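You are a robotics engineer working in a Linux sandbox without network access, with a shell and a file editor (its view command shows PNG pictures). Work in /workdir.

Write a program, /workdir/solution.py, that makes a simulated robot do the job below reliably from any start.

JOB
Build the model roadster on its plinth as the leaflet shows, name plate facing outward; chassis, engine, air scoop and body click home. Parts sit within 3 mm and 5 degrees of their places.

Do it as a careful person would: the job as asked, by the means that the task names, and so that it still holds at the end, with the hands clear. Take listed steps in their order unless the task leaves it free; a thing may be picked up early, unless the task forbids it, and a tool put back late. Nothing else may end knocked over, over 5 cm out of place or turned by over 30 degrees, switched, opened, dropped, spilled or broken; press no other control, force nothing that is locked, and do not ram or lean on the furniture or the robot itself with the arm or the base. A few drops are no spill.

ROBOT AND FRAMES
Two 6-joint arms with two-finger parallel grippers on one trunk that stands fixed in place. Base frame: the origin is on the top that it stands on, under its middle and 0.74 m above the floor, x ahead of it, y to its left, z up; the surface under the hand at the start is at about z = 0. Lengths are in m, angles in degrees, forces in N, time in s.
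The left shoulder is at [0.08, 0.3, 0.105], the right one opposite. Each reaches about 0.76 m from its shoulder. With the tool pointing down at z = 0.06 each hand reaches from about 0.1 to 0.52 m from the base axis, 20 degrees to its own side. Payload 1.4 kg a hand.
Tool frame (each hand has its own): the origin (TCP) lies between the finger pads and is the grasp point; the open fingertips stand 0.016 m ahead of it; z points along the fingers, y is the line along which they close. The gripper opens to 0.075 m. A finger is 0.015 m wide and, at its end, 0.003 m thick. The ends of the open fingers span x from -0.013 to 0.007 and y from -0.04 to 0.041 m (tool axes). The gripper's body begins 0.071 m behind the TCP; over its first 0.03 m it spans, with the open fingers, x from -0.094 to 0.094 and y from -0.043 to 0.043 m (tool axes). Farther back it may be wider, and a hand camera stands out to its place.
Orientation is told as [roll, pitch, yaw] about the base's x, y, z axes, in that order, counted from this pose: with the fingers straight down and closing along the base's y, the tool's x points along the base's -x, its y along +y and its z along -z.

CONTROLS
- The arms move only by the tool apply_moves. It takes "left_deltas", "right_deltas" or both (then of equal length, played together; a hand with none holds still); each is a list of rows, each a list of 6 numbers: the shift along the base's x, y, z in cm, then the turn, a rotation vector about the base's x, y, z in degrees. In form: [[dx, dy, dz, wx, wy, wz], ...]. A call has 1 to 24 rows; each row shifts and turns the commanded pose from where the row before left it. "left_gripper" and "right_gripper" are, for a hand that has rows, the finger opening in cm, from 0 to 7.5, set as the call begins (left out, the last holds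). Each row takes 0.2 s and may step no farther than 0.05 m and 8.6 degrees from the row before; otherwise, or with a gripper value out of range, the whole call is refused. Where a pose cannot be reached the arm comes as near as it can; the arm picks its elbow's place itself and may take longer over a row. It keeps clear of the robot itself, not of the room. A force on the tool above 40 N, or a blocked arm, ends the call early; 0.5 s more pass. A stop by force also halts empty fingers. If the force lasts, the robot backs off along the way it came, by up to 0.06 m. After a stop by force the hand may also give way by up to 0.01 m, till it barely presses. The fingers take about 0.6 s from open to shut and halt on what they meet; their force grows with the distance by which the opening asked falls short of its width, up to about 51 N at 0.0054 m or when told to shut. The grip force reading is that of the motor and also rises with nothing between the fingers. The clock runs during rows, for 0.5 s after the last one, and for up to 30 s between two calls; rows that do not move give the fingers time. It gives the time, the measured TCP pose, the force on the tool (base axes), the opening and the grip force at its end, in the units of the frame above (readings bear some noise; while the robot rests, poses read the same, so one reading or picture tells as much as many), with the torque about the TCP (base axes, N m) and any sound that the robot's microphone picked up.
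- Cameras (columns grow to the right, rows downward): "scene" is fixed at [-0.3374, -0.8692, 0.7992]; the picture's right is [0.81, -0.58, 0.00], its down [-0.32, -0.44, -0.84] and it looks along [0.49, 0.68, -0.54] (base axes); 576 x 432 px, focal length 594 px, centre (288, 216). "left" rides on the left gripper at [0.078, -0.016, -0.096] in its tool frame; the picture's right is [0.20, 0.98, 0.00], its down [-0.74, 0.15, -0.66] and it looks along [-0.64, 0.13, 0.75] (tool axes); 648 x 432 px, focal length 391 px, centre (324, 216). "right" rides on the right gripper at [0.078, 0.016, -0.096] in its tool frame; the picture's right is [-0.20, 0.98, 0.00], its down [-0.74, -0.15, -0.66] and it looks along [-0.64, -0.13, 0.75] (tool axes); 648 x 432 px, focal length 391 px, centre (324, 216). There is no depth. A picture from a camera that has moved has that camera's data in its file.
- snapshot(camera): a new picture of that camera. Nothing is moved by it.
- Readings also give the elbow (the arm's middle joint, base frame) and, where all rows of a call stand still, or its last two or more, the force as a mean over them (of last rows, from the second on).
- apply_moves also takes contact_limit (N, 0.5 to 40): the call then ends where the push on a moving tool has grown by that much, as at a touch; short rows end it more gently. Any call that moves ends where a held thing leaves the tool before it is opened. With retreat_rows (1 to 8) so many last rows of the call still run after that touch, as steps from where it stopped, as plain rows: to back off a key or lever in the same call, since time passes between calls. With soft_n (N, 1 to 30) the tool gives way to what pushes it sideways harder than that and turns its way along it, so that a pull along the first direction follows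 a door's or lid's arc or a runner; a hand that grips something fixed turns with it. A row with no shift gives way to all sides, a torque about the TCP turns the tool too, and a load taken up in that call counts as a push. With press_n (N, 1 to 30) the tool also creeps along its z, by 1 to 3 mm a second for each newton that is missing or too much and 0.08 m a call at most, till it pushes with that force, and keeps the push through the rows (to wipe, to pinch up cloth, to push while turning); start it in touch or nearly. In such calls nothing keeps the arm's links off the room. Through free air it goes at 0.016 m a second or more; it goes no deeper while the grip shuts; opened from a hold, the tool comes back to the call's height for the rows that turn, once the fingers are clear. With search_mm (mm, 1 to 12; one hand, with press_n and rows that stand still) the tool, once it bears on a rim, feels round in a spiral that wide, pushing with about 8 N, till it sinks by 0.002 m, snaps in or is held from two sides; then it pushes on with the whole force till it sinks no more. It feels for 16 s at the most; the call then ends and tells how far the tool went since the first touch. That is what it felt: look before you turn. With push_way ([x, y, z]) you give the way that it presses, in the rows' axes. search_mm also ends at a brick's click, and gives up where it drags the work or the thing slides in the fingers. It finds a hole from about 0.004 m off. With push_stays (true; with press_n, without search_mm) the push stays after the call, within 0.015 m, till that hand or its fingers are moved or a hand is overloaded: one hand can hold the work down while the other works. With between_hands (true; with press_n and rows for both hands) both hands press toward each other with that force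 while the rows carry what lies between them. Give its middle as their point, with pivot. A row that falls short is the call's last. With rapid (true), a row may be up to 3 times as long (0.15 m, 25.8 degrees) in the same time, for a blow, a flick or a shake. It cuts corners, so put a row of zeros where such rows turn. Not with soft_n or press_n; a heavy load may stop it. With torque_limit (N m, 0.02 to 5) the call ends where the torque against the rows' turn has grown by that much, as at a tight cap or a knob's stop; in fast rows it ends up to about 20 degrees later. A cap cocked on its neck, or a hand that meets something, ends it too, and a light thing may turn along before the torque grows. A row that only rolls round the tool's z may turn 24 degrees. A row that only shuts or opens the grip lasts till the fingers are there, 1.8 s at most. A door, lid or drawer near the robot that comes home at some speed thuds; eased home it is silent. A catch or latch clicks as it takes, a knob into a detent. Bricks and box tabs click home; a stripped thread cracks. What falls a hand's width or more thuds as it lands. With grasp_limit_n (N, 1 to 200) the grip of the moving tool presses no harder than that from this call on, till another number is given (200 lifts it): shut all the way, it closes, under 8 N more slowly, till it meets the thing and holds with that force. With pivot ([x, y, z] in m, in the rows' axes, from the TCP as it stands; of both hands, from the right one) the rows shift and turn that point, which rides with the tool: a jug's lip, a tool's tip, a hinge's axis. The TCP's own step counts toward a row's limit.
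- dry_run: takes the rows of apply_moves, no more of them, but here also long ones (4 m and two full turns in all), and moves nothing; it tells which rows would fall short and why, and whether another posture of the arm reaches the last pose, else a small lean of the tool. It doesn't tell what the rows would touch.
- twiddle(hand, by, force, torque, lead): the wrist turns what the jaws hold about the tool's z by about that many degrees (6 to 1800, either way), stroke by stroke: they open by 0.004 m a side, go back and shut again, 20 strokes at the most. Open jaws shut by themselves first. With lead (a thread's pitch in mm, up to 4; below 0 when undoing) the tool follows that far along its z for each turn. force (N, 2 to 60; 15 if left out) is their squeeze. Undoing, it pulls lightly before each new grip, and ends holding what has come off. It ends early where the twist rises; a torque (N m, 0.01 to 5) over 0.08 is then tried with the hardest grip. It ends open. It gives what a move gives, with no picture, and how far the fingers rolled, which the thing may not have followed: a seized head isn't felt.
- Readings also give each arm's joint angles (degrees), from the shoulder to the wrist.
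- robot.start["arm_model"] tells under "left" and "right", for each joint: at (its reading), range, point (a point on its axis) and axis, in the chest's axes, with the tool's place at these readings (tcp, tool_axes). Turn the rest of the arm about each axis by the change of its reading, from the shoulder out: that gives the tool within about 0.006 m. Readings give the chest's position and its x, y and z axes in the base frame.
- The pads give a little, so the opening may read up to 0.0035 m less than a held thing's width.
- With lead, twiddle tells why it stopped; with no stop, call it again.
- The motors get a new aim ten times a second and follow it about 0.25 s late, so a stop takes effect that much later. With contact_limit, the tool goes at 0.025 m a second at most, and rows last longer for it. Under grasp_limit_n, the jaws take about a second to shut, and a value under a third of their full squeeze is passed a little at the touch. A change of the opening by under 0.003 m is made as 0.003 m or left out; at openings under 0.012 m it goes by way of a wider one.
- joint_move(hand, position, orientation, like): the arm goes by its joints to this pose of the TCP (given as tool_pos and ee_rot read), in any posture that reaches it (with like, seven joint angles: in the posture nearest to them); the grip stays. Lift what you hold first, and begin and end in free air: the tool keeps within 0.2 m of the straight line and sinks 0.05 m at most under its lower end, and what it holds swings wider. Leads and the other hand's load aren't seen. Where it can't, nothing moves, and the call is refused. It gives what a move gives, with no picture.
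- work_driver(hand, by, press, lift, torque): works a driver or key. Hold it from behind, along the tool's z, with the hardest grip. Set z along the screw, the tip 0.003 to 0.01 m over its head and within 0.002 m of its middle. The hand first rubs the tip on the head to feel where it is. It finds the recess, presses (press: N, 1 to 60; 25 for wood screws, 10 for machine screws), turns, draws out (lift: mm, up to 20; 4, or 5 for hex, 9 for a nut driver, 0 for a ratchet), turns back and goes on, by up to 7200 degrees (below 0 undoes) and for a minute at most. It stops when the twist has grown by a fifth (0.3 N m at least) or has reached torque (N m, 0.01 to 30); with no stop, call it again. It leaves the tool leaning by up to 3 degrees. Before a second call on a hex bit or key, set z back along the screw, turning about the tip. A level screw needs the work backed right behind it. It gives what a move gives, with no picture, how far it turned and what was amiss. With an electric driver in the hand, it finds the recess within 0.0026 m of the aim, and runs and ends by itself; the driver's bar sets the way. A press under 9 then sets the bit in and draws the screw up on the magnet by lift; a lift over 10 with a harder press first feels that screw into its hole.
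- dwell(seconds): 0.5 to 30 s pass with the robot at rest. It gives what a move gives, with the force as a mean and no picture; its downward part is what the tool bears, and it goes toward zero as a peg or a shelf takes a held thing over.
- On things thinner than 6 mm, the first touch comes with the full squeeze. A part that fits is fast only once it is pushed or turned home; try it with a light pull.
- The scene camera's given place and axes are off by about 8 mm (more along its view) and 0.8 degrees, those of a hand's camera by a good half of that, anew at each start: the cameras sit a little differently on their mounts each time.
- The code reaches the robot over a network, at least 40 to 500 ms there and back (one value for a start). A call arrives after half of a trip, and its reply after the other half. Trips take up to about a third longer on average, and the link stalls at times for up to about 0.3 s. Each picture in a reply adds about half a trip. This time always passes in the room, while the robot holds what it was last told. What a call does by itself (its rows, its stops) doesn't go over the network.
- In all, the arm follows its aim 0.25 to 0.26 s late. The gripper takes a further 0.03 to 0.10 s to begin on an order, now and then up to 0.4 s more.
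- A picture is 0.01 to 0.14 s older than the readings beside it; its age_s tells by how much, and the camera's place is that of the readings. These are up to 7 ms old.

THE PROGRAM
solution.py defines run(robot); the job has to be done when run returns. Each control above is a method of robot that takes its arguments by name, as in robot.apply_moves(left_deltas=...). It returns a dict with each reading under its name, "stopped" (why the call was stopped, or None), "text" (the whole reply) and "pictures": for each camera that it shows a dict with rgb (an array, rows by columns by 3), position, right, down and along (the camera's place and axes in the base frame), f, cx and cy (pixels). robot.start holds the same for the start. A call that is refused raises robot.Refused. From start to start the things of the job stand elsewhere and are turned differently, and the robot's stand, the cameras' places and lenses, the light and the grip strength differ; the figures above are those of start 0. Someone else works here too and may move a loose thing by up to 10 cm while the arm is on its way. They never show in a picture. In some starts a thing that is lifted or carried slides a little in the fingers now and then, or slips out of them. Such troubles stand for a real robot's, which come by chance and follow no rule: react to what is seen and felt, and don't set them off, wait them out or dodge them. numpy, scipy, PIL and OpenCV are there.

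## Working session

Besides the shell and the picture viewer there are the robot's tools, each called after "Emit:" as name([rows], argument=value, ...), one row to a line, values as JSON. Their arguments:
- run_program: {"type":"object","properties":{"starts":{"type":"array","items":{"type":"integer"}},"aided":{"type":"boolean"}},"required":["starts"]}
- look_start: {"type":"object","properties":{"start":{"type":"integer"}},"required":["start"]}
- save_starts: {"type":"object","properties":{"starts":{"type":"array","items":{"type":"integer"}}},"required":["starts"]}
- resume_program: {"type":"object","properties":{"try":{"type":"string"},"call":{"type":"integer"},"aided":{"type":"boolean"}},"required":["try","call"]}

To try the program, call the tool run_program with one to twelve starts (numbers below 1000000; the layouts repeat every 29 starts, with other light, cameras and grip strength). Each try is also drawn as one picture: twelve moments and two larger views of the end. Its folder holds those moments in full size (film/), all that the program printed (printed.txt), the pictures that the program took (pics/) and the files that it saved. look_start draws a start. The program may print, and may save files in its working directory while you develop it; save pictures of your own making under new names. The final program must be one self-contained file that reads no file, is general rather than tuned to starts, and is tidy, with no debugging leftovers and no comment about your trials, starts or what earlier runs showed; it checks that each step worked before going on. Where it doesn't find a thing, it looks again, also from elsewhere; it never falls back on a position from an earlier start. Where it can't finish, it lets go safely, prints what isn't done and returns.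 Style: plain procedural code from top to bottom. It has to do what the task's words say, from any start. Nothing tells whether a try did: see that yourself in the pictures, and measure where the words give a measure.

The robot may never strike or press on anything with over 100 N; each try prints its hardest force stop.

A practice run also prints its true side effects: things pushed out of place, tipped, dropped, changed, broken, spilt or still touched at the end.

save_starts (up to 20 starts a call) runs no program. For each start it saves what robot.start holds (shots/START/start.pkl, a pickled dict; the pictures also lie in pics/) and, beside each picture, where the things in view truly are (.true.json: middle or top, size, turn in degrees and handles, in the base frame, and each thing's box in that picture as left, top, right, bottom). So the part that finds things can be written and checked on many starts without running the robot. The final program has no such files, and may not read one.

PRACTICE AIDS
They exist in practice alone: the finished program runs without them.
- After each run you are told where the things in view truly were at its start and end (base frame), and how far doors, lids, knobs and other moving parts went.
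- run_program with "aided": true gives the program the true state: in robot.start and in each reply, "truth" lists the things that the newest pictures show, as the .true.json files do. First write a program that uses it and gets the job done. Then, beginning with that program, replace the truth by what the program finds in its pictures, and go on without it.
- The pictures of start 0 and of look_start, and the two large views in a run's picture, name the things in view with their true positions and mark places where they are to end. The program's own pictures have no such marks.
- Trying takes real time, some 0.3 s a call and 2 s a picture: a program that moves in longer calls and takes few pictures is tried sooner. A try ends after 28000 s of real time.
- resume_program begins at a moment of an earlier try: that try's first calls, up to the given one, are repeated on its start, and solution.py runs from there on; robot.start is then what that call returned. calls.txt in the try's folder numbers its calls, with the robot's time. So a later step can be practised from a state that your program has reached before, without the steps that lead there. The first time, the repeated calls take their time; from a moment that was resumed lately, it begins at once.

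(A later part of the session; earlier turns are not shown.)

```bash
cd /workdir && cat src/90_work.py
```

```text
# ---------------------------------------------------------------- taking, carrying and fitting parts

SHEET = 0.005


def turned_weights(R, weights):
    """Weights given in the axes of R, in the outer axes."""
    return block_diag(R, R) @ weights @ block_diag(R, R).T


def carried(arm):
    """Bring the pose of the part in the hand up to date, and give it."""
    arm["load"]["pose"] = tool_now(arm) @ arm["held"]
    return arm["load"]["pose"]


def see_load(arm, leg, pictures, others=()):
    """Find in pictures how the part sits in the fingers, where it may have slid or turned. Tells whether it was seen.

    A sheet that is held by its faces shows only its edge to the hand's own camera, which tells nothing.
    The air scoop's mirror images pass for edges, so it takes more to believe that it has turned.
    """
    thing, tool, alone = arm["load"], tool_now(arm), len(pictures) == 1
    if alone and leg["width"] < SHEET:
        return True
    pinch = tool @ pose(p=(0, 0, 0.016 - leg["bite"]))
    group = [(thing["model"], inv(pinch) @ tool @ arm["held"])]
    fits, swivel = [], 1.5 if alone and thing["kind"] == "air scoop" else 4
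    for slid in (0, 3, 6, 9):
        weights = turned_weights(pinch[:3, :3], belief((2, 0.4, 0.25 if alone and not slid else 1.5), (0.7, swivel, 0.7)))
        for x, tilt in ((0, 0), (-3, 0), (3, 0), (0, -10), (0, 10), (0, -20), (0, 20)):
            begin = pinch @ pose(spin(1, tilt * DEG), (x * MM, 0, slid * MM))
            T, found, _ = fit(group, begin, pictures, others, weights, None, (3, 1.5, 1), 250)
            shift, angle = apart(T, pinch)
            fits.append((found - 0.05 * (slid > 0) - 0.008 * shift / MM - 0.016 * angle / DEG / swivel, found, T))
        _, found, T = max(fits, key=lambda option: option[0])
        if found > 0.7:
            break
    note("load", thing, pictures, T @ group[0][1], found, between(pinch, T) @ block_diag(pinch[:3, :3], pinch[:3, :3]), others, tool, arm["held"], leg["bite"])
    if found > 0.4:
        arm["held"] = inv(tool) @ T @ group[0][1]
    carried(arm)
    return found > 0.4


def take(world, thing, leg):
    """Grip a part and lift it. Tells whether it is in the hand."""
    arm, grasp = leg["arm"], leg["grasp"]
    if not park(world, other_arm(world, arm)):
        return False
    if not travel(world, arm, angles_for(arm, backed(thing["pose"] @ grasp, STAND_OFF)), leg["wide"]):
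        return False
    before = thing["pose"]
    if not refit(world, [thing], snap(arm), belief((2, 2, 0.4), (0.7, 0.7, 3)), 0.35 if thing["kind"] == "air scoop" else 0.45):
        return False
    tool = like(thing["model"], thing["pose"], before) @ grasp
    near = backed(tool, 0.014)
    if not (glide(arm, near, 0.008) and settle(arm, near) and glide(arm, tool) and settle(arm, tool, MM, 2)):
        arm["failures"].append((angles_for(arm, tool), 2))
        glide(arm, backed(tool_now(arm), STAND_OFF))
        return False
    miss = between(tool, tool_now(arm))[:3]
    if miss[2] > MM and np.linalg.norm(miss) > 2 * MM:  # a finger rests on something, which it would drag along
        settle(arm, shifted(tool, miss[2] * UP), MM, 2)
    taken = inv(tool_now(arm)) @ tool
    set_fingers(arm, 0)
    set_fingers(arm, 0)
    note("gripped", arm, leg, taken)
    slip = between(np.eye(4), taken) * (1, 0, 1, 0, 1, 0)
    arm.update(load=thing, width=leg["width"], held=nudged(np.eye(4), slip) @ inv(grasp))
    for rise, step in ((0.015, 0.003), (0.02, 0.008)):
        if holding(arm):
            glide(arm, shifted(tool_now(arm), rise * UP), step)
    if not holding(arm):
        arm["failures"].append((angles_for(arm, tool), 1.5))
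        let_go(world, arm, leg["wide"])
        return False
    see_load(arm, leg, [snap(arm)])
    return True


def let_go(world, arm, opening):
    """Open the fingers where they are and draw them away."""
    thing = arm["load"]
    thing["pose"] = lowered(thing["model"], carried(arm), relief(world["things"]))[0]
    arm["load"] = None
    drive(arm, [arm["angles"] + arm["bias"]])
    set_fingers(arm, opening)
    away = tool_now(arm)
    glide(arm, backed(away, 0.015))
    glide(arm, backed(away, STAND_OFF), 0.01)


def tool_for(arm, T):
    """The tool pose that brings the part in the hand to pose T."""
    return like(arm["load"]["model"], T, carried(arm)) @ inv(arm["held"])


def bring(world, arm, T):
    """Carry the part in the hand to pose T. Tells whether it got there."""
    return holding(arm) and travel(world, arm, angles_for(arm, T @ inv(arm["held"]))) and holding(arm)


def take_in(world, leg, step, in_doubt):
    """Find the part in the hand and what it goes on anew, in doubt from two sides. Tells whether both were seen."""
    arm, site = leg["arm"], site_of(world, step)
    picture = snap(arm)
    seen = see_load(arm, leg, [picture])
    carried(arm)
    if not refit_site(world, step, picture):
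        return False
    side = (in_doubt or not seen or leg["width"] < SHEET) and side_view(world, arm["load"], site)
    return bool(side) and see_load(arm, leg, [picture, side], bodies(site) + hand_of(arm)) or seen


def hover(world, leg, step, offset, in_doubt=False):
    """Hold the part so many mm off its place and look again. Tells whether it got there and all was seen."""
    arm = leg["arm"]
    there = settle(arm, tool_for(arm, place_for(world["things"], step) @ pose(p=np.multiply(offset, MM))), 1.5 * MM, 2)
    return there and holding(arm) and take_in(world, leg, step, in_doubt)


def shortfall(arm, goal):
    """The step from its goal to where the part in the hand is."""
    return between(goal, like(arm["load"]["model"], carried(arm), goal))


def thread(world, leg, step, stops):
    """Take the part in the hand down past its neighbours from stop to stop. Tells whether it got down without catching."""
    arm = leg["arm"]
    for k, stop in enumerate(stops):
        if not hover(world, leg, step, stop):
            return False
        aim = place_for(world["things"], step) @ pose(p=np.multiply(stop, MM))
        if k > 0 and shortfall(arm, aim)[2] > 3 * MM:
            note("CAUGHT")
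            return False
        if k + 1 < len(stops):
            settle(arm, tool_for(arm, aim), MM, 2)
    return True


def bear_down(arm, goal, force, sway=0, rock=0):
    """Press the part in the hand down in the bearing of its goal, swaying it by so many mm or rocking it by so many degrees.

    Gives its height over the goal, which counts as endless where it has slid off to one side.
    """
    model, here = arm["load"]["model"], carried(arm)
    goal_here = like(model, goal, here)
    here = pose(goal_here[:3, :3], np.r_[(goal_here if sway else here)[:2, 3], here[2, 3]])
    twist, hinge = min(sway * MM / model["radius"] / 4, 2.5 * DEG), unit(tool_now(arm)[:3, 1] * (1, 1, 0))
    moves = [np.r_[sway * MM * np.cos(a), sway * MM * np.sin(a), 0, rock * DEG * np.cos(a) * hinge + twist * np.sin(2 * a) * UP]
             for a in np.arange(11 if sway or rock else 0) * 45 * DEG + CHANCE.uniform(0, 2 * np.pi)]
    push(arm, [nudged(here, move) @ inv(arm["held"]) for move in moves + [np.zeros(6)]], force, here[:3, 3])
    miss = shortfall(arm, goal)
    note("down", arm, miss, force, sway + rock * 100)
    return miss[2] if np.hypot(*miss[:2]) < 5 * MM else np.inf


def learn_from_touch(arm, rise):
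    """A touch tells the part's height better than the camera does: move it so much higher along the line of sight."""
    ray = unit(middle_of(arm["load"]) - (tool_now(arm) @ arm["mount"])[:3, 3])
    arm["held"] = inv(tool_now(arm)) @ shifted(carried(arm), ray * rise / min(ray[2], -0.6))


def feel_in(arm, goal, depth, sure):
    """Lower the part in the hand and work it round until it has sunk into its socket. Gives its height over the goal."""
    high = first = bear_down(arm, goal, 3)
    if 0.6 * depth < high < depth + 0.004:
        learn_from_touch(arm, 0.7 * (depth - 0.5 * MM - high))
        first = shortfall(arm, goal)[2]
    for force, sway in ((3, 5), (2, 7), (2.5, 10)):
        sunk = high < sure or high < min(first - 0.003, 0.5 * depth)
        if holding(arm) and high < depth + 0.004 and not (sunk or arm["clicked"]):
            high = bear_down(arm, goal, force, sway)
    return high


def click_home(arm, goal, pushes):
    """Press the part in the hand down harder and harder, by (force, degrees of rocking), until it clicks and stays so."""
    for force, rock in pushes:
        if arm["clicked"] or not holding(arm) or bear_down(arm, goal, force, 0, rock) == np.inf:
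            break
        for eased in (0.55 * force, 0.2 * force) if arm["clicked"] else ():
            bear_down(arm, goal, eased)


def insert(world, leg, step, attempt):
    """Lower the part in the hand into its place and push it home. Tells whether it went home.

    By a steeply slanted hand a part is only set in; its click waits for the next grasp.
    """
    arm, goal, depth = leg["arm"], place_for(world["things"], step), step[3] * MM
    clicks = step[4] and (apart(leg["origin"], goal)[0] < 0.01 or tool_now(arm)[2, 2] < -np.cos(35 * DEG))
    deep = max(0.5 * depth + 0.6 * MM * step[4], 2.4 * MM)
    aim = shifted(goal, 0.8 * MM * np.sqrt(max(attempt - 1, 0)) * spin(2, attempt * 137 * DEG)[0])
    settle(arm, tool_for(arm, shifted(aim, (depth + 2.5 * MM) * UP)), 0.7 * MM)
    note("hover", shortfall(arm, goal))
    glide(arm, tool_for(arm, aim), 0.002)
    high = feel_in(arm, aim, depth, deep if step[4] else 1.6 * MM)
    home = holding(arm) and high < deep
    if clicks and home:
        rock = min(4, 1.5 * MM / arm["load"]["model"]["radius"] / DEG)
        click_home(arm, goal, ((7, 0), (12, 0), (17, 0), (22, 0), (22, rock), (27, 0), (32, rock)))
    elif clicks:
        click_home(arm, goal, ((9, 0), (17, 0)) if attempt % 3 == 2 and high < depth + 0.004 else ())
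    elif home:
        bear_down(arm, goal, 6)
        if (leg["width"] < SHEET or high > 1.6 * MM) and bear_down(arm, goal, 1) < deep and take_in(world, leg, step, True):
            goal = place_for(world["things"], step)
            home = bear_down(arm, goal, 6) < deep
    bear_down(arm, goal, 1)
    return arm["clicked"] or home and not clicks


def work_in(world, leg, step):
    """Insert the part in the hand, looking again after each miss. Tells whether it went home."""
    arm = leg["arm"]
    arm["clicked"] = False
    for attempt in range(8):
        if not hover(world, leg, step, (0, 0, step[3] + 5), attempt > 0):
            return False
        if insert(world, leg, step, attempt):
            return True
        high = shortfall(arm, place_for(world["things"], step))[2]
        glide(arm, shifted(tool_now(arm), max((step[3] + 5) * MM - high, 0.005) * UP))
    return False


def ways_out(world, leg):
    """Poses to put the part in the hand down in, each with the opening that the fingers have room for there.

    First comes the lay-by that it is bound for, then where it came from and then, while it is still held, any other lay-by.
    """
    if not leg["final"]:
        yield leg["target"], leg["loose"]
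    yield leg["origin"], leg["wide"]
    arm, grasp = leg["arm"], inv(leg["arm"]["held"])
    spots = lay_bys(world, arm["load"])
    costs = reach_costs(arm, spots @ grasp)
    for k in np.argsort(costs)[:20] if holding(arm) else ():
        cost, opening = stance(world, arm, arm["load"], spots[k], grasp, leg["width"], False)
        if costs[k] + cost < np.inf:
            yield spots[k], opening


def rack_at(world, thing, T):
    """The rack in which a part would stand at pose T; None if there is none."""
    racks = [rack for rack in RACKS + LEANING if rack[0] == thing["kind"] and sits(world, dict(thing, pose=T), rack, 3)]
    return min(racks, key=lambda rack: gap_between(thing["model"], T, place_for(world["things"], rack))[1], default=None)


def lay_down(world, leg):
    """Put the part in the hand down wherever it can first be brought to or, in a rack, be fitted into.

    If that is not where it was bound for, the whole table is looked over anew.
    """
    arm, thing = leg["arm"], leg["arm"]["load"]
    for T, opening in ways_out(world, leg):
        rack = rack_at(world, thing, T)
        cramped = rack and stance(world, arm, thing, T, inv(arm["held"]), leg["width"], False)[0] == np.inf
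        note("lay", (T[:3, 3] / MM).round(), round(opening / MM), rack, cramped, np.arccos(-(T @ inv(arm["held"]))[2, 2]) / DEG)
        if cramped or not bring(world, arm, shifted(T, 0.025 * UP)):
            continue
        if not rack:
            see_load(arm, leg, [snap(arm)])
            settle(arm, tool_for(arm, shifted(T, 0.01 * UP)))
            glide(arm, tool_for(arm, shifted(T, -0.0015 * UP)), 0.003)
        if not rack or work_in(world, leg, rack):
            break
    park(world, other_arm(world, arm))
    let_go(world, arm, opening)
    if T is not leg["target"]:
        survey_again(world)


def sits(world, thing, step, share=1.0):
    """Whether a part lies within this share of the play that its place allows."""
    off, angle = gap_between(thing["model"], thing["pose"], place_for(world["things"], step))
    return off < 2.5 * MM * share and angle < 4.4 * DEG * share


def in_place(world, thing, step, picture):
    """Whether a part sits in its place, going by this picture and in doubt by two more."""
    model, plinth, views = thing["model"], world["plinth"], []
    while picture:
        refit_site(world, step, picture)
        views.append((picture, inv(plinth["pose"]) @ picture["pose"]))
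        goal, pictures = place_for(world["things"], step), [dict(view, pose=plinth["pose"] @ L) for view, L in views]
        begins = [goal, shifted(goal, (step[3] - 1) * MM * UP)]
        begins += [goal @ pose(spin(axis, tilt * DEG), 0.002 * UP) for axis in (0, 1) for tilt in both(7)]
        fits = [fit([(model, np.eye(4))], T, pictures, bodies(car_of(world), [thing]), belief(2, 4), None, (3, 1.5, 1), 300)
                for T in begins]
        thing["pose"], found, _ = max(fits, key=lambda option: option[1] + 0.04 * (option is fits[0]))
        note("check", world, thing, pictures, goal, [f[1] for f in fits])
        if found > 0.5 and sits(world, thing, step, (0.75, 0.85, 1)[len(views) - 1]):
            return True
        picture = len(views) < 3 and look_at(world, thing, pictures)
    return False


def mount(world, thing, leg, step):
    """Fit the part in the hand to the car. Tells whether it sits in its place."""
    arm, (kind, _, place, depth, clicks) = leg["arm"], step
    aside = {"seat": (0, 4 * np.sign(place[1])), "body": (-4, 0)}.get(kind)
    stops = [(*aside, high) for high in (46, 30, depth + 6)] if aside else [(0, 0, depth + 20)]
    if bring(world, arm, shifted(leg["target"], place_for(world["things"], step)[:3, :3] @ stops[0] * MM)):
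        home = any(thread(world, leg, step, stops) for _ in range(3)) and work_in(world, leg, step)
        park(world, other_arm(world, arm))
        if home:
            let_go(world, arm, leg["loose"])
            return arm["clicked"] if clicks else in_place(world, thing, step, snap(arm))
        if holding(arm):
            arm["failures"].append((arm["angles"], 2))
            glide(arm, shifted(tool_now(arm), (stops[0][2] * MM - shortfall(arm, place_for(world["things"], step))[2]) * UP))
            for _ in range(3):
                glide(arm, shifted(tool_now(arm), 0.02 * UP), 0.01)
    lay_down(world, leg)
    return False


def locate(world, step):
    """A loose part for this step, looked at from near by; None if there is none to be seen."""
    for round_ in range(5):
        if round_:
            survey_again(world)
        loose = [thing for thing in world["things"] if thing["kind"] == step[0] and not thing["built"]]
        for thing in sorted(loose, key=lambda thing: apart(thing["pose"], place_for(world["things"], step))[0]):
            if inspect(world, thing):
                world["in_vain"] = []
                return thing
            world["in_vain"].append(middle_of(thing))
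    return None


def work_on(world, thing, step):
    """Carry a part to its place, or to a lay-by on the way there. Tells whether it now sits in its place."""
    if not step[4] and sits(world, thing, step):
        return True
    place = place_for(world["things"], step)
    if step[4] and gap_between(thing["model"], thing["pose"], place)[0] < 3.5 * MM:  # so low it can only stand in its socket
        thing["pose"] = place
    goals = place @ thing["model"]["alike"]
    leg = plan(world, thing, goals, True) or plan(world, thing, goals, True)
    leg = leg or plan(world, thing, tipping_poses(world, thing), False)
    note("plan", thing, leg)
    if leg is None:
        survey_again(world)
    elif take(world, thing, leg):
        if leg["final"]:
            return mount(world, thing, leg, step)
        lay_down(world, leg)
    return False


def steps_left(world):
    return [step for step in STEPS if all(thing["built"] != step for thing in world["things"])]


def slip_of(world, axle):
    """How far an axle on the plinth has slid along itself, going by pictures from three sides."""
    rest, pictures = [thing for thing in car_of(world) if "axle" not in thing["kind"]], []
    for _ in range(5):
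        if len(pictures) < 3 and (picture := side_view(world, axle, rest, pictures)):
            pictures.append(picture)
    home = place_for(world["things"], axle["built"])
    weights = turned_weights(home[:3, :3], belief((0.3, 5, 0.3), 0.3))
    fits = [fit([(axle["model"], np.eye(4))], home @ pose(p=(0, y * MM, 0)), pictures, bodies(rest), weights, None, (2, 1), 300)
            for y in range(-6, 7, 2)]
    T, found, _ = max(fits, key=lambda option: option[1])
    axle["pose"] = T if found > 0.45 else axle["pose"]
    note("slip", axle, pictures, bodies(rest), [(round(f[1], 2), round((inv(home) @ f[0])[1, 3] / MM, 1)) for f in fits])
    return (inv(home) @ axle["pose"])[1, 3]


def plan_push(world, axle, slip):
    """The arm and the tool poses with which shut fingers come down beside an axle's outer wheel and push it back; or None."""
    home, (radius, face, _), tip = place_for(world["things"], axle["built"]), axle["model"]["half"], (0, 0, 0.016)
    out = np.sign(slip) * home[:3, 1]
    fingers = carry_each(pose(POSTURES, radius / 3 * UP), finger_points(0) - tip)
    beside = np.linalg.norm(np.cross(fingers, out), axis=-1) < radius + 0.002
    flank = np.where(beside, -fingers @ out, 0).max(1)
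    ends = pose(POSTURES, home[:3, 3] + radius / 3 * UP + (face + flank[:, None]) * out - POSTURES @ tip)
    paths = np.array([shifted(ends, (abs(slip) + 0.008) * away * out + high * UP) for away, high in ((1, 0.03), (1, 0), (0, 0))])
    costs = np.array([reach_costs(arm, paths).max(0) + flank / (2 * MM) for arm in world["arms"]])
    for a, k in zip(*np.unravel_index(np.argsort(costs, None)[:100], costs.shape)):
        arm, path = world["arms"][a], paths[:, k]
        if np.isfinite(costs[a, k]) and room(world, arm, angles_for(arm, path), 0, bodies(world["things"], [axle])).min() > 0.007:
            return arm, path
    return None


def push_wheel(world, axle, arm, path):
    """Take shut fingers along a wheel's push, lined up by their own camera, and back the way they came."""
    over, path = angles_for(arm, path[0]), inv(world["plinth"]["pose"]) @ path
    if park(world, other_arm(world, arm)) and travel(world, arm, over, 0) and refit_site(world, axle["built"], snap(arm)):
        above, beside, end = world["plinth"]["pose"] @ path
        if settle(arm, beside) and glide(arm, nudged(end, 0.15 * between(end, beside)), 0.002):
            settle(arm, end, 0.5 * MM, 1)
            note("pushed", arm["hand"], np.round(end[:3, 2], 2), between(end, tool_now(arm)) / MM)
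        glide(arm, beside)
        glide(arm, above)
    arm["failures"].append((over, 1))


def centre_axle(world, axle):
    """Push an axle that has slid along itself back to the middle, looking again after each push."""
    slip = slip_of(world, axle)
    for _ in range(5):
        way = abs(slip) > 1.6 * MM and plan_push(world, axle, slip)
        if not way:
            break
        push_wheel(world, axle, *way)
        slip = slip_of(world, axle)


def check_car(world):
    """Centre the axles and look again at the parts that merely sit on the car; any that has come off is loose again."""
    for thing in car_of(world)[1:]:
        if "axle" in thing["kind"]:
            centre_axle(world, thing)
    for thing in car_of(world)[1:]:
        step = thing["built"]
        picture = not step[4] and "axle" not in step[0] and look_at(world, thing)
        if picture and in_place(world, thing, step, picture):
            thing["pose"] = place_for(world["things"], step)
        elif picture:
            thing["built"] = None
            note("OFF", step[0])


def build_car(world):
    """Take the leaflet's steps in their order, for as long as the next one can be done."""
    tries = dict.fromkeys(STEPS, 0)
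    while steps_left(world):
        step = steps_left(world)[0]
        tries[step] += 1
        thing = locate(world, step) if tries[step] <= 16 else None
        if thing is None:
            break
        if work_on(world, thing, step):
            thing.update(pose=place_for(world["things"], step), built=step)
            note("DONE", step[0])
            for arm in world["arms"]:
                arm["failures"] = []
        if [left[0] for left in steps_left(world)[:1]] in ([], ["body"]):
            check_car(world)


def run(robot):
    world = first_survey(robot)
    if world is None:
        print("Nothing done: the plinth and the parts boards were not found.")
        return
    build_car(world)
    for arm in world["arms"]:
        park(world, arm)
    done = [thing["built"] for thing in car_of(world)[1:] if sits(world, thing, thing["built"], 1.2)]
    left = [step[0] for step in STEPS if step not in done]
    print("Not done: " + ", ".join(left) if left else "The roadster is built.")
```

```bash
cd /workdir && cat src/60_find.py
```

```text
# ---------------------------------------------------------------- finding things

CHANCE = np.random.default_rng(1)
FIELD = np.mgrid[0.06:0.62:0.004, -0.54:0.54:0.004].transpose(1, 2, 0)


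def new_thing(kind, T):
    return {"kind": kind, "model": KIT[kind], "pose": T, "built": None}


def bodies(things, but=()):
    return [(thing["model"], thing["pose"]) for thing in things if not any(thing is other for other in but)]


def relief(things, all_of_them=False):
    """Height map, a mm to the cell, of what a loose part may lie on, or of all things."""
    heights = np.zeros((700, 1200), np.float32)
    solids = [carry(thing["pose"], corners) for thing in things if all_of_them or thing["built"] or thing["kind"] in FLOORS
              for corners in thing["model"]["solids"][: 1 if "board" in thing["kind"] and not all_of_them else None]]
    for corners in sorted(solids, key=lambda c: c[:, 2].max()):
        cells = np.rint(corners[:, 1::-1] / MM + (600, 0)).astype(np.int32)
        cv2.fillConvexPoly(heights, cv2.convexHull(cells), corners[:, 2].max())
    return heights


def height_at(heights, points):
    cells = (points[..., :2] / MM + (0.5, 600.5)).astype(int)
    return heights[cells[..., 0].clip(0, 699), cells[..., 1].clip(0, 1199)]


def lowered(model, poses, heights):
    """The poses let down until they touch, and how far their weight is above the highest ground beneath."""
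    feet = carry_each(poses, model["feet"])
    ground = height_at(heights, feet)
    poses = shifted(poses, (ground - feet[..., 2]).max(-1)[..., None] * UP)
    return poses, carry_each(poses, model["weight"])[..., 2] - ground.max(-1)


def likely_places(model, views, heights, count, strict=False):
    """Places on the table where the views agree on the model's main paint. Unless strict, it may be hidden in some."""
    paint = np.bincount(model["paint"][model["paint"] != ANY]).argmax()
    size = np.ptp(model["corners"], axis=0)
    points = np.float32(np.dstack([FIELD, height_at(heights, FIELD) + min(size[2] / 2, 0.012)]))
    gains, telling = zip(*[evidence(view, points, paint) for view in views])
    heat = (np.sum(np.maximum(gains, -1 if strict else -0.2), 0) / (np.sum(telling, 0) + 1)).astype(np.float32)
    heat, blur = (cv2.GaussianBlur(heat, (0, 0), 1) if strict else heat).clip(0), np.median(size) / 0.012
    heat = cv2.GaussianBlur(heat, (0, 0), blur) - 0.7 * cv2.GaussianBlur(heat, (0, 0), 2 * model["radius"] / 0.006)
    peaks = np.argwhere((heat == cv2.dilate(heat, np.ones((9, 9)))) & (heat > max(0.3 * heat.max(), 0.005)))
    return [np.float64(points[i, j]) for i, j in sorted(peaks, key=lambda at: -heat[at[0], at[1]])[:count]]


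def best_views(views, model, point, count):
    """The views that show most of what lies at this point, and largest."""
    cloud = point + np.vstack([np.zeros(3), np.eye(3), -np.eye(3)]) * model["radius"] * (0.7, 0.7, 0.2)
    worth = [view["telling"].take(pixel_of(view, cloud)).mean() ** 2 / np.linalg.norm(view["pose"][:3, 3] - point)
             for view in views]
    return [views[k] for k in np.argsort(worth)[::-1][:count] if worth[k] > 0.3]


def climb(model, poses, views, heights, steps, keep, tilt=1.0, count=120, by_edges=False):
    """Shift and turn poses at random towards better scores, resting on the heights if any. Returns those kept, best first."""
    sitting = lowered(model, poses, relief([]))[1]
    scale = np.r_[1, 1, 0.6, np.array([0.6 * tilt, 0.6 * tilt, 0.8]) / model["radius"]]
    for step in steps:
        moves = CHANCE.normal(size=(len(poses), 9, 6)) * step * scale
        moves[:, 0], moves[:, :3 if heights is None else 6, 3:5] = 0, 0
        R = Rotation.from_rotvec(moves[..., 3:].reshape(-1, 3)).as_matrix().reshape(-1, 9, 3, 3) @ poses[:, None, :3, :3]
        tried = pose(R, carry_each(poses, model["middle"])[:, None] + moves[..., :3] - R @ model["middle"])
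        tried, raised = (tried, sitting[:, None]) if heights is None else lowered(model, tried, heights)
        total, shown = (score.reshape(-1, 9) for score in colour_scores(model, tried.reshape(-1, 4, 4), views, count))
        scores = total - 0.15 * shown * ((raised - sitting[:, None]) / MM).clip(0)
        if by_edges and step < 6 * MM:
            scores += 1.5 * edge_scores(model, tried.reshape(-1, 4, 4), views, 5 if step > 2 * MM else 2.5).reshape(-1, 9)
        order = np.argsort(-scores.max(1))[: max(keep, int(0.7 * len(poses)))]
        poses, sitting = tried[order, scores.argmax(1)[order]], sitting[order]
    return poses


def like(model, T, near):
    """The pose that looks the same as T and is turned least from near."""
    options = T @ model["alike"]
    T = options[np.einsum("kij,ij->k", options[:, :3, :3], near[:3, :3]).argmax()]
    if model["round"] is not None:
        about = turn_of(T[:3, :3].T @ near[:3, :3])[model["round"]]
        T = T @ pose(spin(model["round"], about))
    return T


def gap_between(model, A, B):
    """Distance between the middles and angle between two poses of a model, its likenesses aside."""
    return apart(like(model, A, B) @ pose(p=model["middle"]), B @ pose(p=model["middle"]))


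def lettering(view, T):
    """From -1 to 1, whether the view shows the dark line of letters where the name plate at this pose has it."""
    points = carry(T, np.array([[(x, -2, z) for x in np.arange(-21, 21, 0.5)] for z in (17, 12.3, 21.7)]) * MM)
    facing, seen = unit(T[:3, 3] - view["pose"][:3, 3]) @ T[:3, 1], in_view(view, points).all(0)
    if facing < 0.25 or seen.mean() < 0.4:
        return 0.0
    line, below, above = LOGS[view["rgb"][..., 0].take(pixel_of(view, points[:, seen]))].mean(1)
    return facing * np.clip((min(below, above) - line - 0.025) / 0.025, -1, 1)


def red_dots(view, T):
    """From -1 to 1, whether the view shows the two red dots where the air scoop at this pose has them."""
    patch = [(0, 0, 0), (0, 1, 0), (0, -1, 0), (0, 0, 1), (0, 0, -1)]
    points = carry(T, (np.array([(11.2, y, z) for z in (10.5, 4.2) for y in both(3.1)])[:, None] + patch) * MM)
    facing = unit(view["pose"][:3, 3] - T[:3, 3]) @ T[:3, 0]
    if facing < 0.2 or not in_view(view, points).all():
        return 0.0
    redness = hues(view["rgb"].reshape(-1, 3)[pixel_of(view, points)])[..., 0].mean(1)
    return 2 * facing * np.clip((redness[:2].min() - redness[2:].max() - 0.04) / 0.2, -1, 1)


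def merit(model, T, views, others):
    """How well the model at this pose shows in the views, by colours and edges, and in how many whole views."""
    total = shown = 0.0
    things = [(model, T)] + others
    telltale = np.bincount(model["paint"])[model["paint"]]
    telltale = np.sqrt(telltale.max() / telltale)
    for view in views:
        points, normals = carry(T, model["spot"][:500]), model["normal"][:500] @ T[:3, :3].T
        facing = (unit(view["pose"][:3, 3] - points) * normals).sum(1).clip(0) * 4 / len(points)
        index = np.flatnonzero(facing)
        index = index[unhidden(view, points[index], things)]
        gain, telling = evidence(view, points[index], paints_facing(model["paint"][index], normals[index]))
        total += gain @ (facing[index] * telltale[index])
        shown += (0.5 + 0.5 * telling) @ facing[index]
        total += lettering(view, T) if model is KIT["name plate"] else red_dots(view, T) if model is KIT["air scoop"] else 0
        index = outline(view, model, T, things, 5000)
        if len(index) > 5:
            found = match_edges(view, carry(T, model["edge"][index]), model["way"][index] @ T[:3, :3].T, 1.2)[1]
            total += (found - 0.35) @ model["length"][index] / (3 * np.ptp(model["corners"], axis=0).sum()) * 2
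    return total / (shown + 0.5), shown


def nearby(things, point, reach):
    return [(model, T) for model, T in things if np.linalg.norm(carry(T, model["middle"]) - point) < model["radius"] + reach]


def spreads_for(model):
    return (3, 1.5, 1) if model["radius"] < 0.04 else (6, 3, 1.5, 1)


def scenery(things, point, reach):
    """What a part near this point may lie on, and what may hide it."""
    return {"heights": relief(things), "clutter": relief(things, True),
            "others": nearby(bodies([thing for thing in things if "board" not in thing["kind"]]), point, reach + 0.03)}


def laid_flat(model, T, scene):
    """The pose squared to the ground, if it is nearly so and the ground is level there; else None."""
    T = like(model, T, pose(spin(2, heading(T @ pose(spin(2, 90 * DEG))) - 90 * DEG))) if model["round"] == 1 else T
    axis = np.abs(T[2, :3]).argmax()
    R = turn(np.cross(T[:3, axis] * np.sign(T[2, axis]), UP)) @ T[:3, :3]
    flat = lowered(model, pose(R, carry(T, model["middle"]) - R @ model["middle"]), scene["heights"])[0]
    feet = carry(flat, model["feet"])[:, None] + spin(2, np.arange(4) * 90 * DEG)[:, 0] * 0.002
    level = np.ptp(height_at(scene["clutter"], feet)) < 0.5 * MM
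    raised = (carry(T, model["middle"]) - carry(flat, model["middle"]))[2]  # as it would be by leaning on something
    return flat if level and apart(flat, T)[1] < (9 if raised > -MM else 20) * DEG and abs(raised) < 0.005 else None


def inside(things, point):
    """Whether a point lies within any of these things."""
    depths = [(depth_in(model, carry(inv(T), [point]))[0], model["hole"]) for model, T in things]
    return any(depth[~hole].min() < -MM and depth[hole].min(initial=1) > 0 for depth, hole in depths)


def judged(model, poses, views, scene, count, weights=None):
    """The first few distinct poses laid on the views, as (merit, whole views, pose), best first. Square ones are likelier."""
    found, begun = [], []
    for T in poses:
        if len(found) < count and all(d > 3 * MM or a > 15 * DEG for d, a in (gap_between(model, T, B) for B in begun)):
            begun.append(T)
            flat = laid_flat(model, T, scene)
            resting = belief((3, 3, 0.7), (2.5, 2.5, 8) if flat is None else (0.2, 0.2, 8))
            T = fit([(model, np.eye(4))], T if flat is None else flat, views, scene["others"],
                    resting if weights is None else weights, None, spreads_for(model), 200)[0]
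            worth, shown = merit(model, T, views, scene["others"])
            likely = 0.03 * (T[2, 2] > 0.9) - 0.08 * (model["round"] != 1 and np.abs(T[2, :3]).max() < np.cos(6 * DEG))
            found.append((worth + likely - inside(scene["others"], carry(T, model["middle"])), shown, T))
    return sorted(found, key=lambda guess: -guess[0])


def place_for(things, step):
    """Where a step's part belongs, going by where its floor lies."""
    *place, turn, lean = (*step[2], 0)[:5]
    return things[FLOORS.index(step[1])]["pose"] @ pose(spin(0, lean * DEG) @ spin(2, turn * DEG), np.multiply(place, MM))


def poses_of(kind, steps, things):
    """Where these steps have parts of this kind."""
    return [place_for(things, step) for step in steps if step[0] == kind]


def guesses(kind, point, views, things, scene, count, by_edges):
    """Poses of a part that may lie at this point, as (merit, whole views, pose), best first."""
    model = KIT[kind]
    rests = model["rests"][np.r_[0, 0, :len(model["rests"])]]
    turns = (spin(2, np.arange(16) * 22.5 * DEG + CHANCE.uniform())[:, None] @ rests).reshape(-1, 3, 3)
    anchors = (model["spot"][CHANCE.integers(len(model["spot"]), size=len(turns))] + model["middle"]) / 2
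    begins = pose(turns, point - (turns @ anchors[..., None])[..., 0])
    racks, places = ([T for T in poses_of(kind, steps, things) if np.linalg.norm(T[:3, 3] - point) < 0.04]
                     for steps in (RACKS, STEPS))
    found = [(worth + 0.1, shown, T) for worth, shown, T in judged(model, racks, views, scene, 2, belief((3, 3, 0.7), 1))]
    found += judged(model, places, views, scene, 2, belief(2, 4))
    ring = point + spin(2, np.arange(16) * 22.5 * DEG)[:, 0] * model["radius"] * np.resize((0.2, 0.6), (16, 1))
    cluttered = (height_at(scene["clutter"], ring) - height_at(scene["heights"], ring)).max() > 0.004
    for heights in [scene["heights"]] + [scene["clutter"]] * int(cluttered):
        poses = climb(model, begins, views, heights, np.geomspace(0.3 * model["radius"], 0.6 * MM, 9), 24, by_edges=by_edges)
        found += judged(model, poses, views, scene, count)
    return sorted(found, key=lambda guess: -guess[0])


def propped(model, poses, views, scene):
    """Poses near these in which a part may lean on something, as (merit, whole views, pose), best first."""
    poses = climb(model, np.repeat(poses, 12, 0), views, None, np.geomspace(0.005, 0.6 * MM, 12), 6, 2.0, by_edges=True)
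    return judged(model, poses, views, scene, 2, belief(2, 5))


def mistakable(model, T):
    """Poses in which the model's main piece fills about the same space as at T."""
    turns, low, high = Rotation.create_group("O").as_matrix(), model["solids"][0].min(0), model["solids"][0].max(0)
    turns = turns[np.abs(np.abs(turns) @ model["half"] - model["half"]).max(1) < 0.2 * model["half"].min() + 0.5 * MM]
    return T @ pose(turns, (low + high) / 2 - turns @ (low + high) / 2)


def spot_part(kind, pictures, things, last_seen, in_vain):
    """The best guess at where a part lies, from pictures of the whole table, with its merit.

    A place counts the less, the more often it was looked at in vain.
    """
    model, heights = KIT[kind], relief(things)
    views = [backdrop(picture, things) for picture in pictures]
    found = [(-9.0, None)]
    count = 3 + len(in_vain)
    points = likely_places(model, views, heights, count) + [T[:3, 3] for T in poses_of(kind, RACKS, things)[:1]]
    for place in last_seen + (likely_places(model, views, heights, count, True) if kind == "air scoop" else []):
        if all(np.linalg.norm(place - point) > 0.01 for point in points):
            points.append(place)
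    for point in points:
        chosen, scene = best_views(views, model, point, 4), scenery(things, point, model["radius"])
        if chosen:
            options = guesses(kind, point, chosen, things, scene, 3, model["paints"][0] == CHROME)
            options += judged(model, mistakable(model, options[0][2]), chosen, scene, 8 * (kind == "air scoop"))
            found += [(worth - 0.3 * sum(np.linalg.norm(carry(T, model["middle"]) - place) < 0.025 for place in in_vain), T)
                      for worth, _, T in options]
    return max(found, key=lambda guess: guess[0])


def slab_of(kind):
    """The flat block that a board or the plinth chiefly is."""
    model = build([(KIT[kind]["solids"][0] / MM, list(PAINTS)[KIT[kind]["paints"][0]], "sharp")], 3)
    top = model["normal"][:, 2] > 0.5
    model.update({key: model[key][top] for key in ("spot", "normal", "paint")}, feet=model["corners"], weight=model["middle"])
    return model


def find_floors(arms, pictures, chassis_side):
    """Find the boards and the plinth, and from them the arms' errors. Gives none unless all three show clearly."""
    flat = relief([])
    for arm in arms:
        arm["errors"] = USUAL_ERRORS
    place_cameras(pictures)
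    views, floors = [backdrop(picture, []) for picture in pictures], []
    for kind, side, turns in zip(FLOORS, (chassis_side, -chassis_side, 0), ([-90], [-90], range(0, 180, 15))):
        slab = slab_of(kind)
        poses = [pose(spin(2, a * DEG), p) for p in likely_places(slab, views, flat, 4) if p[1] * side >= 0 for a in turns]
        if not poses:
            return []
        T = climb(slab, np.array(poses), views, flat, np.geomspace(0.03, 0.003, 10), 3, 0, 300)[0]
        floors.append(dict(new_thing(kind, T), model=slab))
    for spreads, rough in (((6, 3, 1.5), True), ((6, 3, 1.5, 1), False), ((2, 1, 1), False)):
        calibrate(arms, sight_floors(floors, pictures, views if rough else None, spreads))
        place_cameras(pictures)
    shares = [face_floor(floor, pictures, count) for floor, count in zip(floors, (2, 4, 2))]
    calibrate(arms, sight_floors(floors, pictures, None, (1.5, 1)))
    place_cameras(pictures)
    note("floors", np.round(shares, 2).tolist())
    return floors if min(shares) > 0.42 else []


def sight_floors(floors, pictures, views, spreads):
    """Sightings of the floors in the pictures, by their edges; with views, first roughly by their colours."""
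    sightings, flat = [], relief([])
    for k, picture in enumerate(pictures):
        for floor in floors:
            model, T = floor["model"], floor["pose"]
            if in_view(picture, carry(T, model["spot"][:200])).mean() < 0.12:
                continue
            if views:
                T = climb(model, np.array([T] * 3), [views[k]], flat, np.geomspace(0.012, 0.001, 14), 2, 0, 800)[0]
            T, found, firmness = fit([(model, np.eye(4))], T, [picture], (), belief(8, 2), None, spreads, 400)
            if found > 0.45:
                sightings.append(sighting(picture, floor, T, firmness))
    return sightings


def face_floor(floor, pictures, count):
    """Tell from its fittings which way round a board or the plinth lies. Gives the share of them that was found."""
    model, middle = KIT[floor["kind"]], floor["model"]["middle"]

    def fittings_found(T):
        found = []
        for picture in pictures:
            index = outline(picture, model, T, [(model, T)])
            index = index[model["piece"][index] > 0]
            if len(index):
                found += list(match_edges(picture, carry(T, model["edge"][index]), model["way"][index] @ T[:3, :3].T, 1.5)[1])
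        return np.mean(found or 0)

    turns = spin(2, np.arange(count) * 2 * np.pi / count)
    floor.update(model=model, pose=max(floor["pose"] @ pose(turns, middle - turns @ middle), key=fittings_found))
    return fittings_found(floor["pose"])


def find_leaflet(pictures, floors):
    """Stand the leaflet where it covers the most pixels of paper and the fewest of table."""
    eyes, rays, gains = [], [], []
    for view in (backdrop(picture, floors) for picture in pictures):
        pixels = np.argwhere(view["telling"][::14, ::14])[:, ::-1] * 14
        rays.append(sight(view, pixels))
        eyes.append(np.broadcast_to(view["pose"][:3, 3], rays[-1].shape))
        gains.append(evidence(view, eyes[-1] + rays[-1], list(PAINTS).index("paper"))[0])
    eyes, rays, gains = map(np.concatenate, (eyes, rays, gains))
    options = []
    for yaw in np.radians([-12, -6, 0, 6, 12]):
        axes = spin(2, yaw) @ spin(1, LEAN)
        eye, ray = eyes @ axes, rays @ axes
        for x in np.arange(0.3, 0.62, 0.006):
            foot = np.array([x, 0, 0]) @ spin(1, LEAN)
            hits = eye - foot + ray * (foot[0] - eye[:, [0]]) / np.maximum(ray[:, [0]], 1e-3)
            sums, ends = np.histogram(hits[:, 1], 200, (-0.5, 0.5), weights=gains * (hits[:, 2] > 0))
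            covered = np.convolve(sums, np.ones(84), "valid")
            options.append((covered.max(), x, ends[covered.argmax() + 42], yaw))
    _, x, y, yaw = max(options)
    T = pose(spin(2, yaw)) @ pose(p=(x, y, 0))
    T = fit([(KIT["leaflet"], np.eye(4))], T, pictures, (), belief((6, 6, 0.2), (0.1, 0.1, 3)), None, (6, 3, 1.5), 300)[0]
    return new_thing("leaflet", T)
```

```bash
cd /workdir && cat src/70_plan.py; ls runs | tail -15; ls runs/044_start220 | head; 
```

```text
# ---------------------------------------------------------------- room and routes

PARK = (45, -15, 20, -25, 0, 0)
STAND_OFF = 0.04
REGRASP = 5.0


def gaps(things, points, most):
    """How far points are at least from the table and these things, up to a most."""
    flat = points.reshape(-1, 3)
    gap = np.minimum(flat[:, 2], most)
    for model, T in nearby(things, flat.mean(0), np.linalg.norm(np.ptp(flat, axis=0)) + most):
        local = (flat - T[:3, 3]) @ T[:3, :3]
        near = np.flatnonzero((np.abs(local - model["middle"]) - model["half"]).max(1) < gap)
        for some in np.array_split(near, 1 + len(near) // 5000) if len(near) else ():
            gap[some] = np.minimum(gap[some], depth_in(model, np.float32(local[some]))[:, ~model["hole"]].min(1))
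    return gap.reshape(points.shape[:-1])


def other_arm(world, arm):
    return next(other for other in world["arms"] if other is not arm)


def room(world, arm, angles, opening, things, now=False):
    """For each row of joint angles the least gap between the arm and all else.

    That is as things are now, or else with an empty hand and the other arm parked.
    """
    points = finger_points(opening)
    if now and arm["load"]:
        points = np.vstack([points, carry(arm["held"], arm["load"]["model"]["feet"])])
    middles, radii = whole_arm(arm, angles, opening)
    other = other_arm(world, arm)
    theirs, their_radii = whole_arm(other, other["angles"] if now else mirrored(other, PARK), other["opening"])
    spare = [gaps(things, carry_each(tool_at(arm, angles), points), 0.02),
             gaps(things, middles[:, :21], 0.08) - radii[:21] - np.repeat([0.002, 0.008], [10, 11]),
             (cdist(middles.reshape(-1, 3), theirs) - their_radii).min(1).reshape(len(angles), -1) - radii - 0.025]
    return np.min([gap.min(1) for gap in spare] + [own_room(arm, angles, opening)], 0)


def route(world, arm, goal, opening, strays):
    """Joint angles that lead freely from where the arm is to a goal, or None. Strays are stops picked by chance near each end."""
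    things, begin = bodies(world["things"], [arm["load"]]), arm["angles"]
    ends = room(world, arm, np.array([begin, goal]), opening, things, True)

    def raised(angles, by):
        return (angles + np.radians([0, -by, 0.2 * by, 0.4 * by, 0, 0])).clip(LOWEST + 2 * DEG, HIGHEST - 2 * DEG)

    def lifted(angles, by):
        return angles_for(arm, shifted(tool_at(arm, angles), by * UP))

    def tucked(angles, lean):
        return np.r_[angles[0], np.radians([lean, 5 - lean, -25, 0]), angles[5]]

    def free(a, b):
        count = int(np.abs((b - a) * (0.5, 0.5, 0.4, 0.25, 0.2, 0.1)).sum() / 0.008) + 2
        stops = np.linspace(a, b, count)
        places = tool_at(arm, stops)[:, :3, 3]
        needed = np.min([gap - 0.002 + 0.15 * np.linalg.norm(places - tool_at(arm, end)[:3, 3], axis=1)
                         for gap, end in zip(ends, (begin, goal))], 0).clip(None, 0.016)
        return all((room(world, arm, stops[k::4], opening, things, True) > needed[k::4]).all() for k in range(min(4, count)))

    stops = [begin, goal] + [f(end, by) for end in (begin, goal) for f, amounts in
                             ((lifted, (0.04, 0.09)), (raised, (10, 25)), (tucked, (-15, -40))) for by in amounts]
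    stops += [CHANCE.normal(end, spread * DEG) for end in (begin, goal) for spread in np.linspace(4, 30, strays)]
    stops = np.array([stop for k, stop in enumerate(stops) if k < 2 or leeway(stop) > 1])
    stops = stops[room(world, arm, stops, opening, things, True) > min(*ends, 0.016) - 0.002]
    lengths = cdist(*[stops * (1, 1, 1, 0.6, 0.5, 0.3)] * 2) + 0.15
    tested = set()
    while True:
        before = dijkstra(lengths, indices=0, return_predecessors=True)[1]
        if before[1] < 0:
            return None
        chain = [1]
        while chain[0]:
            chain.insert(0, before[chain[0]])
        for leg in zip(chain, chain[1:]):
            if leg not in tested and not free(*stops[list(leg)]):
                lengths[leg] = np.inf
                break
            tested.add(leg)
        else:
            return stops[chain]


def travel(world, arm, goal, opening=None, strays=40):
    """Go to joint angles by a free route. Tells whether the arm got there.

    The fingers take a new opening as the arm sets off or, if they lack the room to open there, at the goal.
    """
    if leeway(goal) < 0:
        return False
    span = arm["opening"] if opening is None else opening
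    if span > arm["opening"] + 0.003 and room(world, arm, arm["angles"][None], span, bodies(world["things"]), True)[0] < 0.012:
        return travel(world, arm, goal, None, strays) and set_fingers(arm, opening)
    way = route(world, arm, goal, span, 0)
    way = route(world, arm, goal, span, strays) if way is None and strays else way
    if way is not None and drive(arm, [stop + arm["bias"] for stop in way[1:] for _ in range(2)], opening):
        learn_bias(arm, way[-2])
        return True
    if not arm["load"] or holding(arm):
        arm["failures"].append((goal, 4))
    return False


def park(world, arm):
    goal = mirrored(arm, PARK)
    return np.abs(arm["angles"] - goal).max() < 3 * DEG or travel(world, arm, goal)


def backed(tool, by):
    return tool @ pose(p=(0, 0, -by))


def posture_costs(arm, angles):
    """What speaks against these joint angles: limits nearby, little reach left, and postures that have failed."""
    spare, angles = leeway(angles), np.nan_to_num(angles)
    reach_left = 0.516 * (1 - np.cos((angles[..., 2] + np.arctan2(0.245, 0.06)) / 2))
    costs = np.where(spare > 3, ((14 - spare).clip(0) / 6) ** 2 + ((0.035 - reach_left).clip(0) / 0.015) ** 4, np.inf)
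    for failed, cost in arm["failures"]:
        costs = costs + cost * (np.abs(angles - failed).max(-1) < 12 * DEG)
    return costs


# ---------------------------------------------------------------- choosing grasps

def grasps_of(kind):
    """All tool poses, in the part's frame, that grip it cleanly, with their widths, bites and costs."""
    model, grasps = KIT[kind], []
    rolls = model["alike"][: 1 if model["round"] is None else 24]
    if "grasps" not in model:
        for point, axis, width, bite, cost in GRIPS[kind]:
            for flip in (1, -1)[: 2 if model["round"] != 2 else 1]:
                y = flip * np.eye(3)[axis]
                for z in spin(axis, np.arange(48) * 7.5 * DEG)[:, :, (axis + 1) % 3]:
                    tool = pose(np.c_[np.cross(y, z), y, z], np.multiply(point, MM)) @ pose(p=(0, 0, (bite - 16) * MM))
                    fingers = np.vstack([carry(backed(tool, by), finger_points((width + 2) * MM)) for by in (0, 0.008, 0.016)])
                    if depth_in(model, fingers)[:, ~model["hole"]].min() > 0.3 * MM:
                        grasps += [(S @ tool, width * MM, bite * MM, cost) for S in rolls]
        model["grasps"] = tuple(map(np.array, zip(*grasps)))
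    return model["grasps"]


def reach_costs(arm, tools):
    """What speaks against tool poses, as far as that is told without regard to other things."""
    costs = np.full(tools.shape[:-2], np.inf, np.float32)
    hull = np.array([(-0.094, 0, -0.052), (-0.096, 0, -0.085), (0.1, 0, -0.1), (0.006, 0, 0.016), (-0.004, 0, 0.016)])
    lowest = (tools[..., 2, :3] @ hull.T).min(-1) + tools[..., 2, 3]
    index = np.nonzero((tools[..., 2, 2] < -0.42) & (lowest > 0.5 * MM))
    tools = tools[index]
    tilt, glance = np.arccos(-tools[:, 2, 2].clip(-1, 1)), np.arccos((tools[:, 2, :3] @ (0.6, 0, -0.8)).clip(-1, 1))
    costs[index] = (tilt / (32 * DEG)) ** 2 + (glance / (70 * DEG)) ** 4 + posture_costs(arm, angles_for(arm, tools))
    return costs


def stance(world, arm, thing, T, grasp, width, built):
    """Cost of taking or leaving a part at pose T by this grasp, and how wide the fingers open for it."""
    tool = T @ grasp
    things = bodies(world["things"], [thing])
    axles = bodies([other for other in world["things"] if other["built"] and "axle" in other["kind"]])
    things += [(model, at @ pose(p=(0, by, 0))) for model, at in axles for by in both(0.005)]  # a brushed wheel would slide
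    if not built and (T != thing["pose"]).any():  # a lay-by is taken without a look at its neighbours
        loose = bodies([other for other in world["things"] if other["kind"] in GRIPS and not other["built"]], [thing])
        things += [(model, shifted(at, by * way)) for model, at in loose for by in both(0.005) for way in np.eye(3)[:2]]
    coming = angles_for(arm, np.array([backed(tool, by) for by in np.linspace(0, STAND_OFF, 5)]))
    rise = 0.046 if built and thing["kind"] in ("seat", "body") else 0.03
    rising = angles_for(arm, shifted(tool, np.linspace(0, rise, 4)[:, None] * UP))
    cost = posture_costs(arm, np.vstack([coming, rising])).max() / 2
    if not np.isfinite(cost):
        return np.inf, width
    cost += (max(0.025 - own_room(arm, coming, 0.075).min(), 0) / 0.012) ** 2
    lifting = room(world, arm, rising, width, things).min()
    options = []
    for slack, worry in ((0.003, 0), (0.005, 0)) if built else ((0.01, 0), (0.007, 0.3), (0.0045, 1.2), (0.003, 3)):
        opening = min(max(width + 2 * slack, 0.014), 0.075)
        gap = min(lifting, room(world, arm, coming, opening, things).min())
        options.append((worry + (max(0.004 - gap, 0) / 0.002) ** 2 if gap > 0.6 * MM else np.inf, -opening))
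    return cost + min(options)[0], -min(options)[1]


def lay_bys(world, thing):
    """Poses in which the part could be put down for another grasp."""
    model, others = thing["model"], [other for other in world["things"] if other is not thing]
    heights, clutter = relief(others), relief(others, True)
    clutter[:, :240], clutter[:, 960:] = [np.where(part > 0, part, 1) for part in (clutter[:, :240], clutter[:, 960:])]
    rough = cv2.morphologyEx(clutter, cv2.MORPH_GRADIENT, np.ones((17, 17), np.uint8)) + (clutter > 0.008)
    sheet = thing["kind"] in ("windscreen", "name plate")
    rests = model["rests"][int(sheet):]
    rests = np.array([R for k, R in enumerate(rests) if k == 0 or R[2] @ thing["pose"][2, :3] > 0.9 or np.abs(R[2]).max() > 0.99])
    count = 8000
    turns = spin(2, CHANCE.uniform(0, 2 * np.pi, count)) @ rests[CHANCE.integers(-len(rests), len(rests), count).clip(0)]
    places = CHANCE.uniform((0.15, -0.38, 0), (0.46, 0.38, 0), (count, 3))
    poses = pose(turns, places - turns @ model["middle"])
    level = np.concatenate([height_at(rough, carry_each(some, model["feet"])).max(1) < MM for some in np.split(poses, 8)])
    poses = lowered(model, poses[level][:700], heights)[0]
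    racks = poses_of(thing["kind"], RACKS if thing["pose"][2, 2] > 0.7 else LEANING, others) if sheet else []
    return np.concatenate([poses, np.reshape(racks, (-1, 4, 4))])


def tipping_poses(world, thing):
    """Poses at lay-bys from which the part, once let go, falls onto another side than now."""
    model, spots = thing["model"], lay_bys(world, thing)
    turns = Rotation.random(len(spots), CHANCE).as_matrix()
    poses = pose(turns, carry_each(spots, model["middle"]) - turns @ model["middle"])
    return lowered(model, poses[turns[:, 2] @ thing["pose"][2, :3] < 0.6], relief(world["things"]))[0]


def cheapest_way(costs, goals):
    """From costs for each pose, arm and grasp, the cheapest way's cost and its stances, each (pose, arm, grasp).

    The first pose is where the part lies, then come its goals, then lay-bys.
    """
    onward, target = costs[1:goals].min(0), costs[1:goals].argmin(0) + 1
    legs = [(target, None)]
    for _ in range(3 if len(costs) > goals else 0):
        through = (costs[goals:] + onward).reshape(len(costs) - goals, -1)
        ways = costs[goals:] + (through.min(1) + REGRASP)[:, None, None]
        better = ways.min(0) < onward
        onward, target = np.where(better, ways.min(0), onward), np.where(better, ways.argmin(0) + goals, target)
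        legs.append((target, through.argmin(1)))
    total = costs[0] + onward
    stances, state, (a, g) = [], 0, np.unravel_index(total.argmin(), total.shape)
    for target, taken in legs[::-1]:
        stances += [(state, a, g), (target[a, g], a, g)]
        state = target[a, g]
        if state < goals:
            return total.min(), stances
        a, g = np.unravel_index(taken[state - goals], total.shape)


def plan(world, thing, goals, final):
    """The next carry of a part: straight to one of its goals, or to a lay-by on the way. None if there is no way.

    Of goals that are not final the most upright is best. Room is checked only along the cheapest way,
    and with each round what is unchecked counts as dearer.
    """
    arms, (grasps, widths, bites, dislikes) = world["arms"], grasps_of(thing["kind"])

    def costs_at(poses):
        return np.array([[reach_costs(arm, T @ grasps) for arm in arms] for T in poses]) + np.float32(dislikes / 2)

    states = np.concatenate([[thing["pose"]], goals])
    costs, count, at_goal = costs_at(states), len(states), goals[:, None] @ grasps if final else None
    costs[1:] += 0 if final else 10 * (1 - goals[:, 2, 2, None, None])
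    openings, spots = np.zeros_like(costs), lay_bys(world, thing) if final else []
    for round_ in range(400):
        cost, stances = cheapest_way(costs + np.float32(0.02 * round_) * (openings == 0), count)
        if len(spots) and cost > costs[0].min() + costs[1:].min() + REGRASP + 1.5:
            more = costs_at(spots)
            states, costs = np.concatenate([states, spots]), np.concatenate([costs, more])
            openings, spots = np.concatenate([openings, np.zeros_like(more)]), []
        elif not np.isfinite(cost):
            break
        elif all(openings[key] for key in stances):
            (_, a, g), (state, _, _) = stances[:2]
            return {"arm": arms[a], "grasp": grasps[g], "width": widths[g], "bite": bites[g], "final": final and state < count,
                    "origin": states[0], "target": states[state], "wide": openings[stances[0]], "loose": openings[stances[1]]}
        else:
            for state, a, g in (key for key in stances if not openings[key]):
                near, built = np.flatnonzero(np.isfinite(costs[state, a])), final and 0 < state < count
                for h in near[np.argsort(np.abs(grasps[near] - grasps[g]).sum((1, 2)))[:6]]:
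                    if not openings[state, a, h]:
                        twins = built and np.abs(at_goal - at_goal[state - 1, h]).max((2, 3)) < 1e-6
                        same, k = np.nonzero(twins) if built else (state - 1, h)
                        extra, opening = stance(world, arms[a], thing, states[state], grasps[h], widths[h], built)
                        costs[same + 1, a, k] += extra
                        openings[same + 1, a, k] = opening
    return None
041_start194
041_start196
043_start175
044_start197
044_start199
044_start200
044_start201
044_start202
044_start204
044_start206
044_start210
044_start211
044_start215
044_start220
044_start227
calls.txt
film
film.png
pics
printed.txt
solution.py
```

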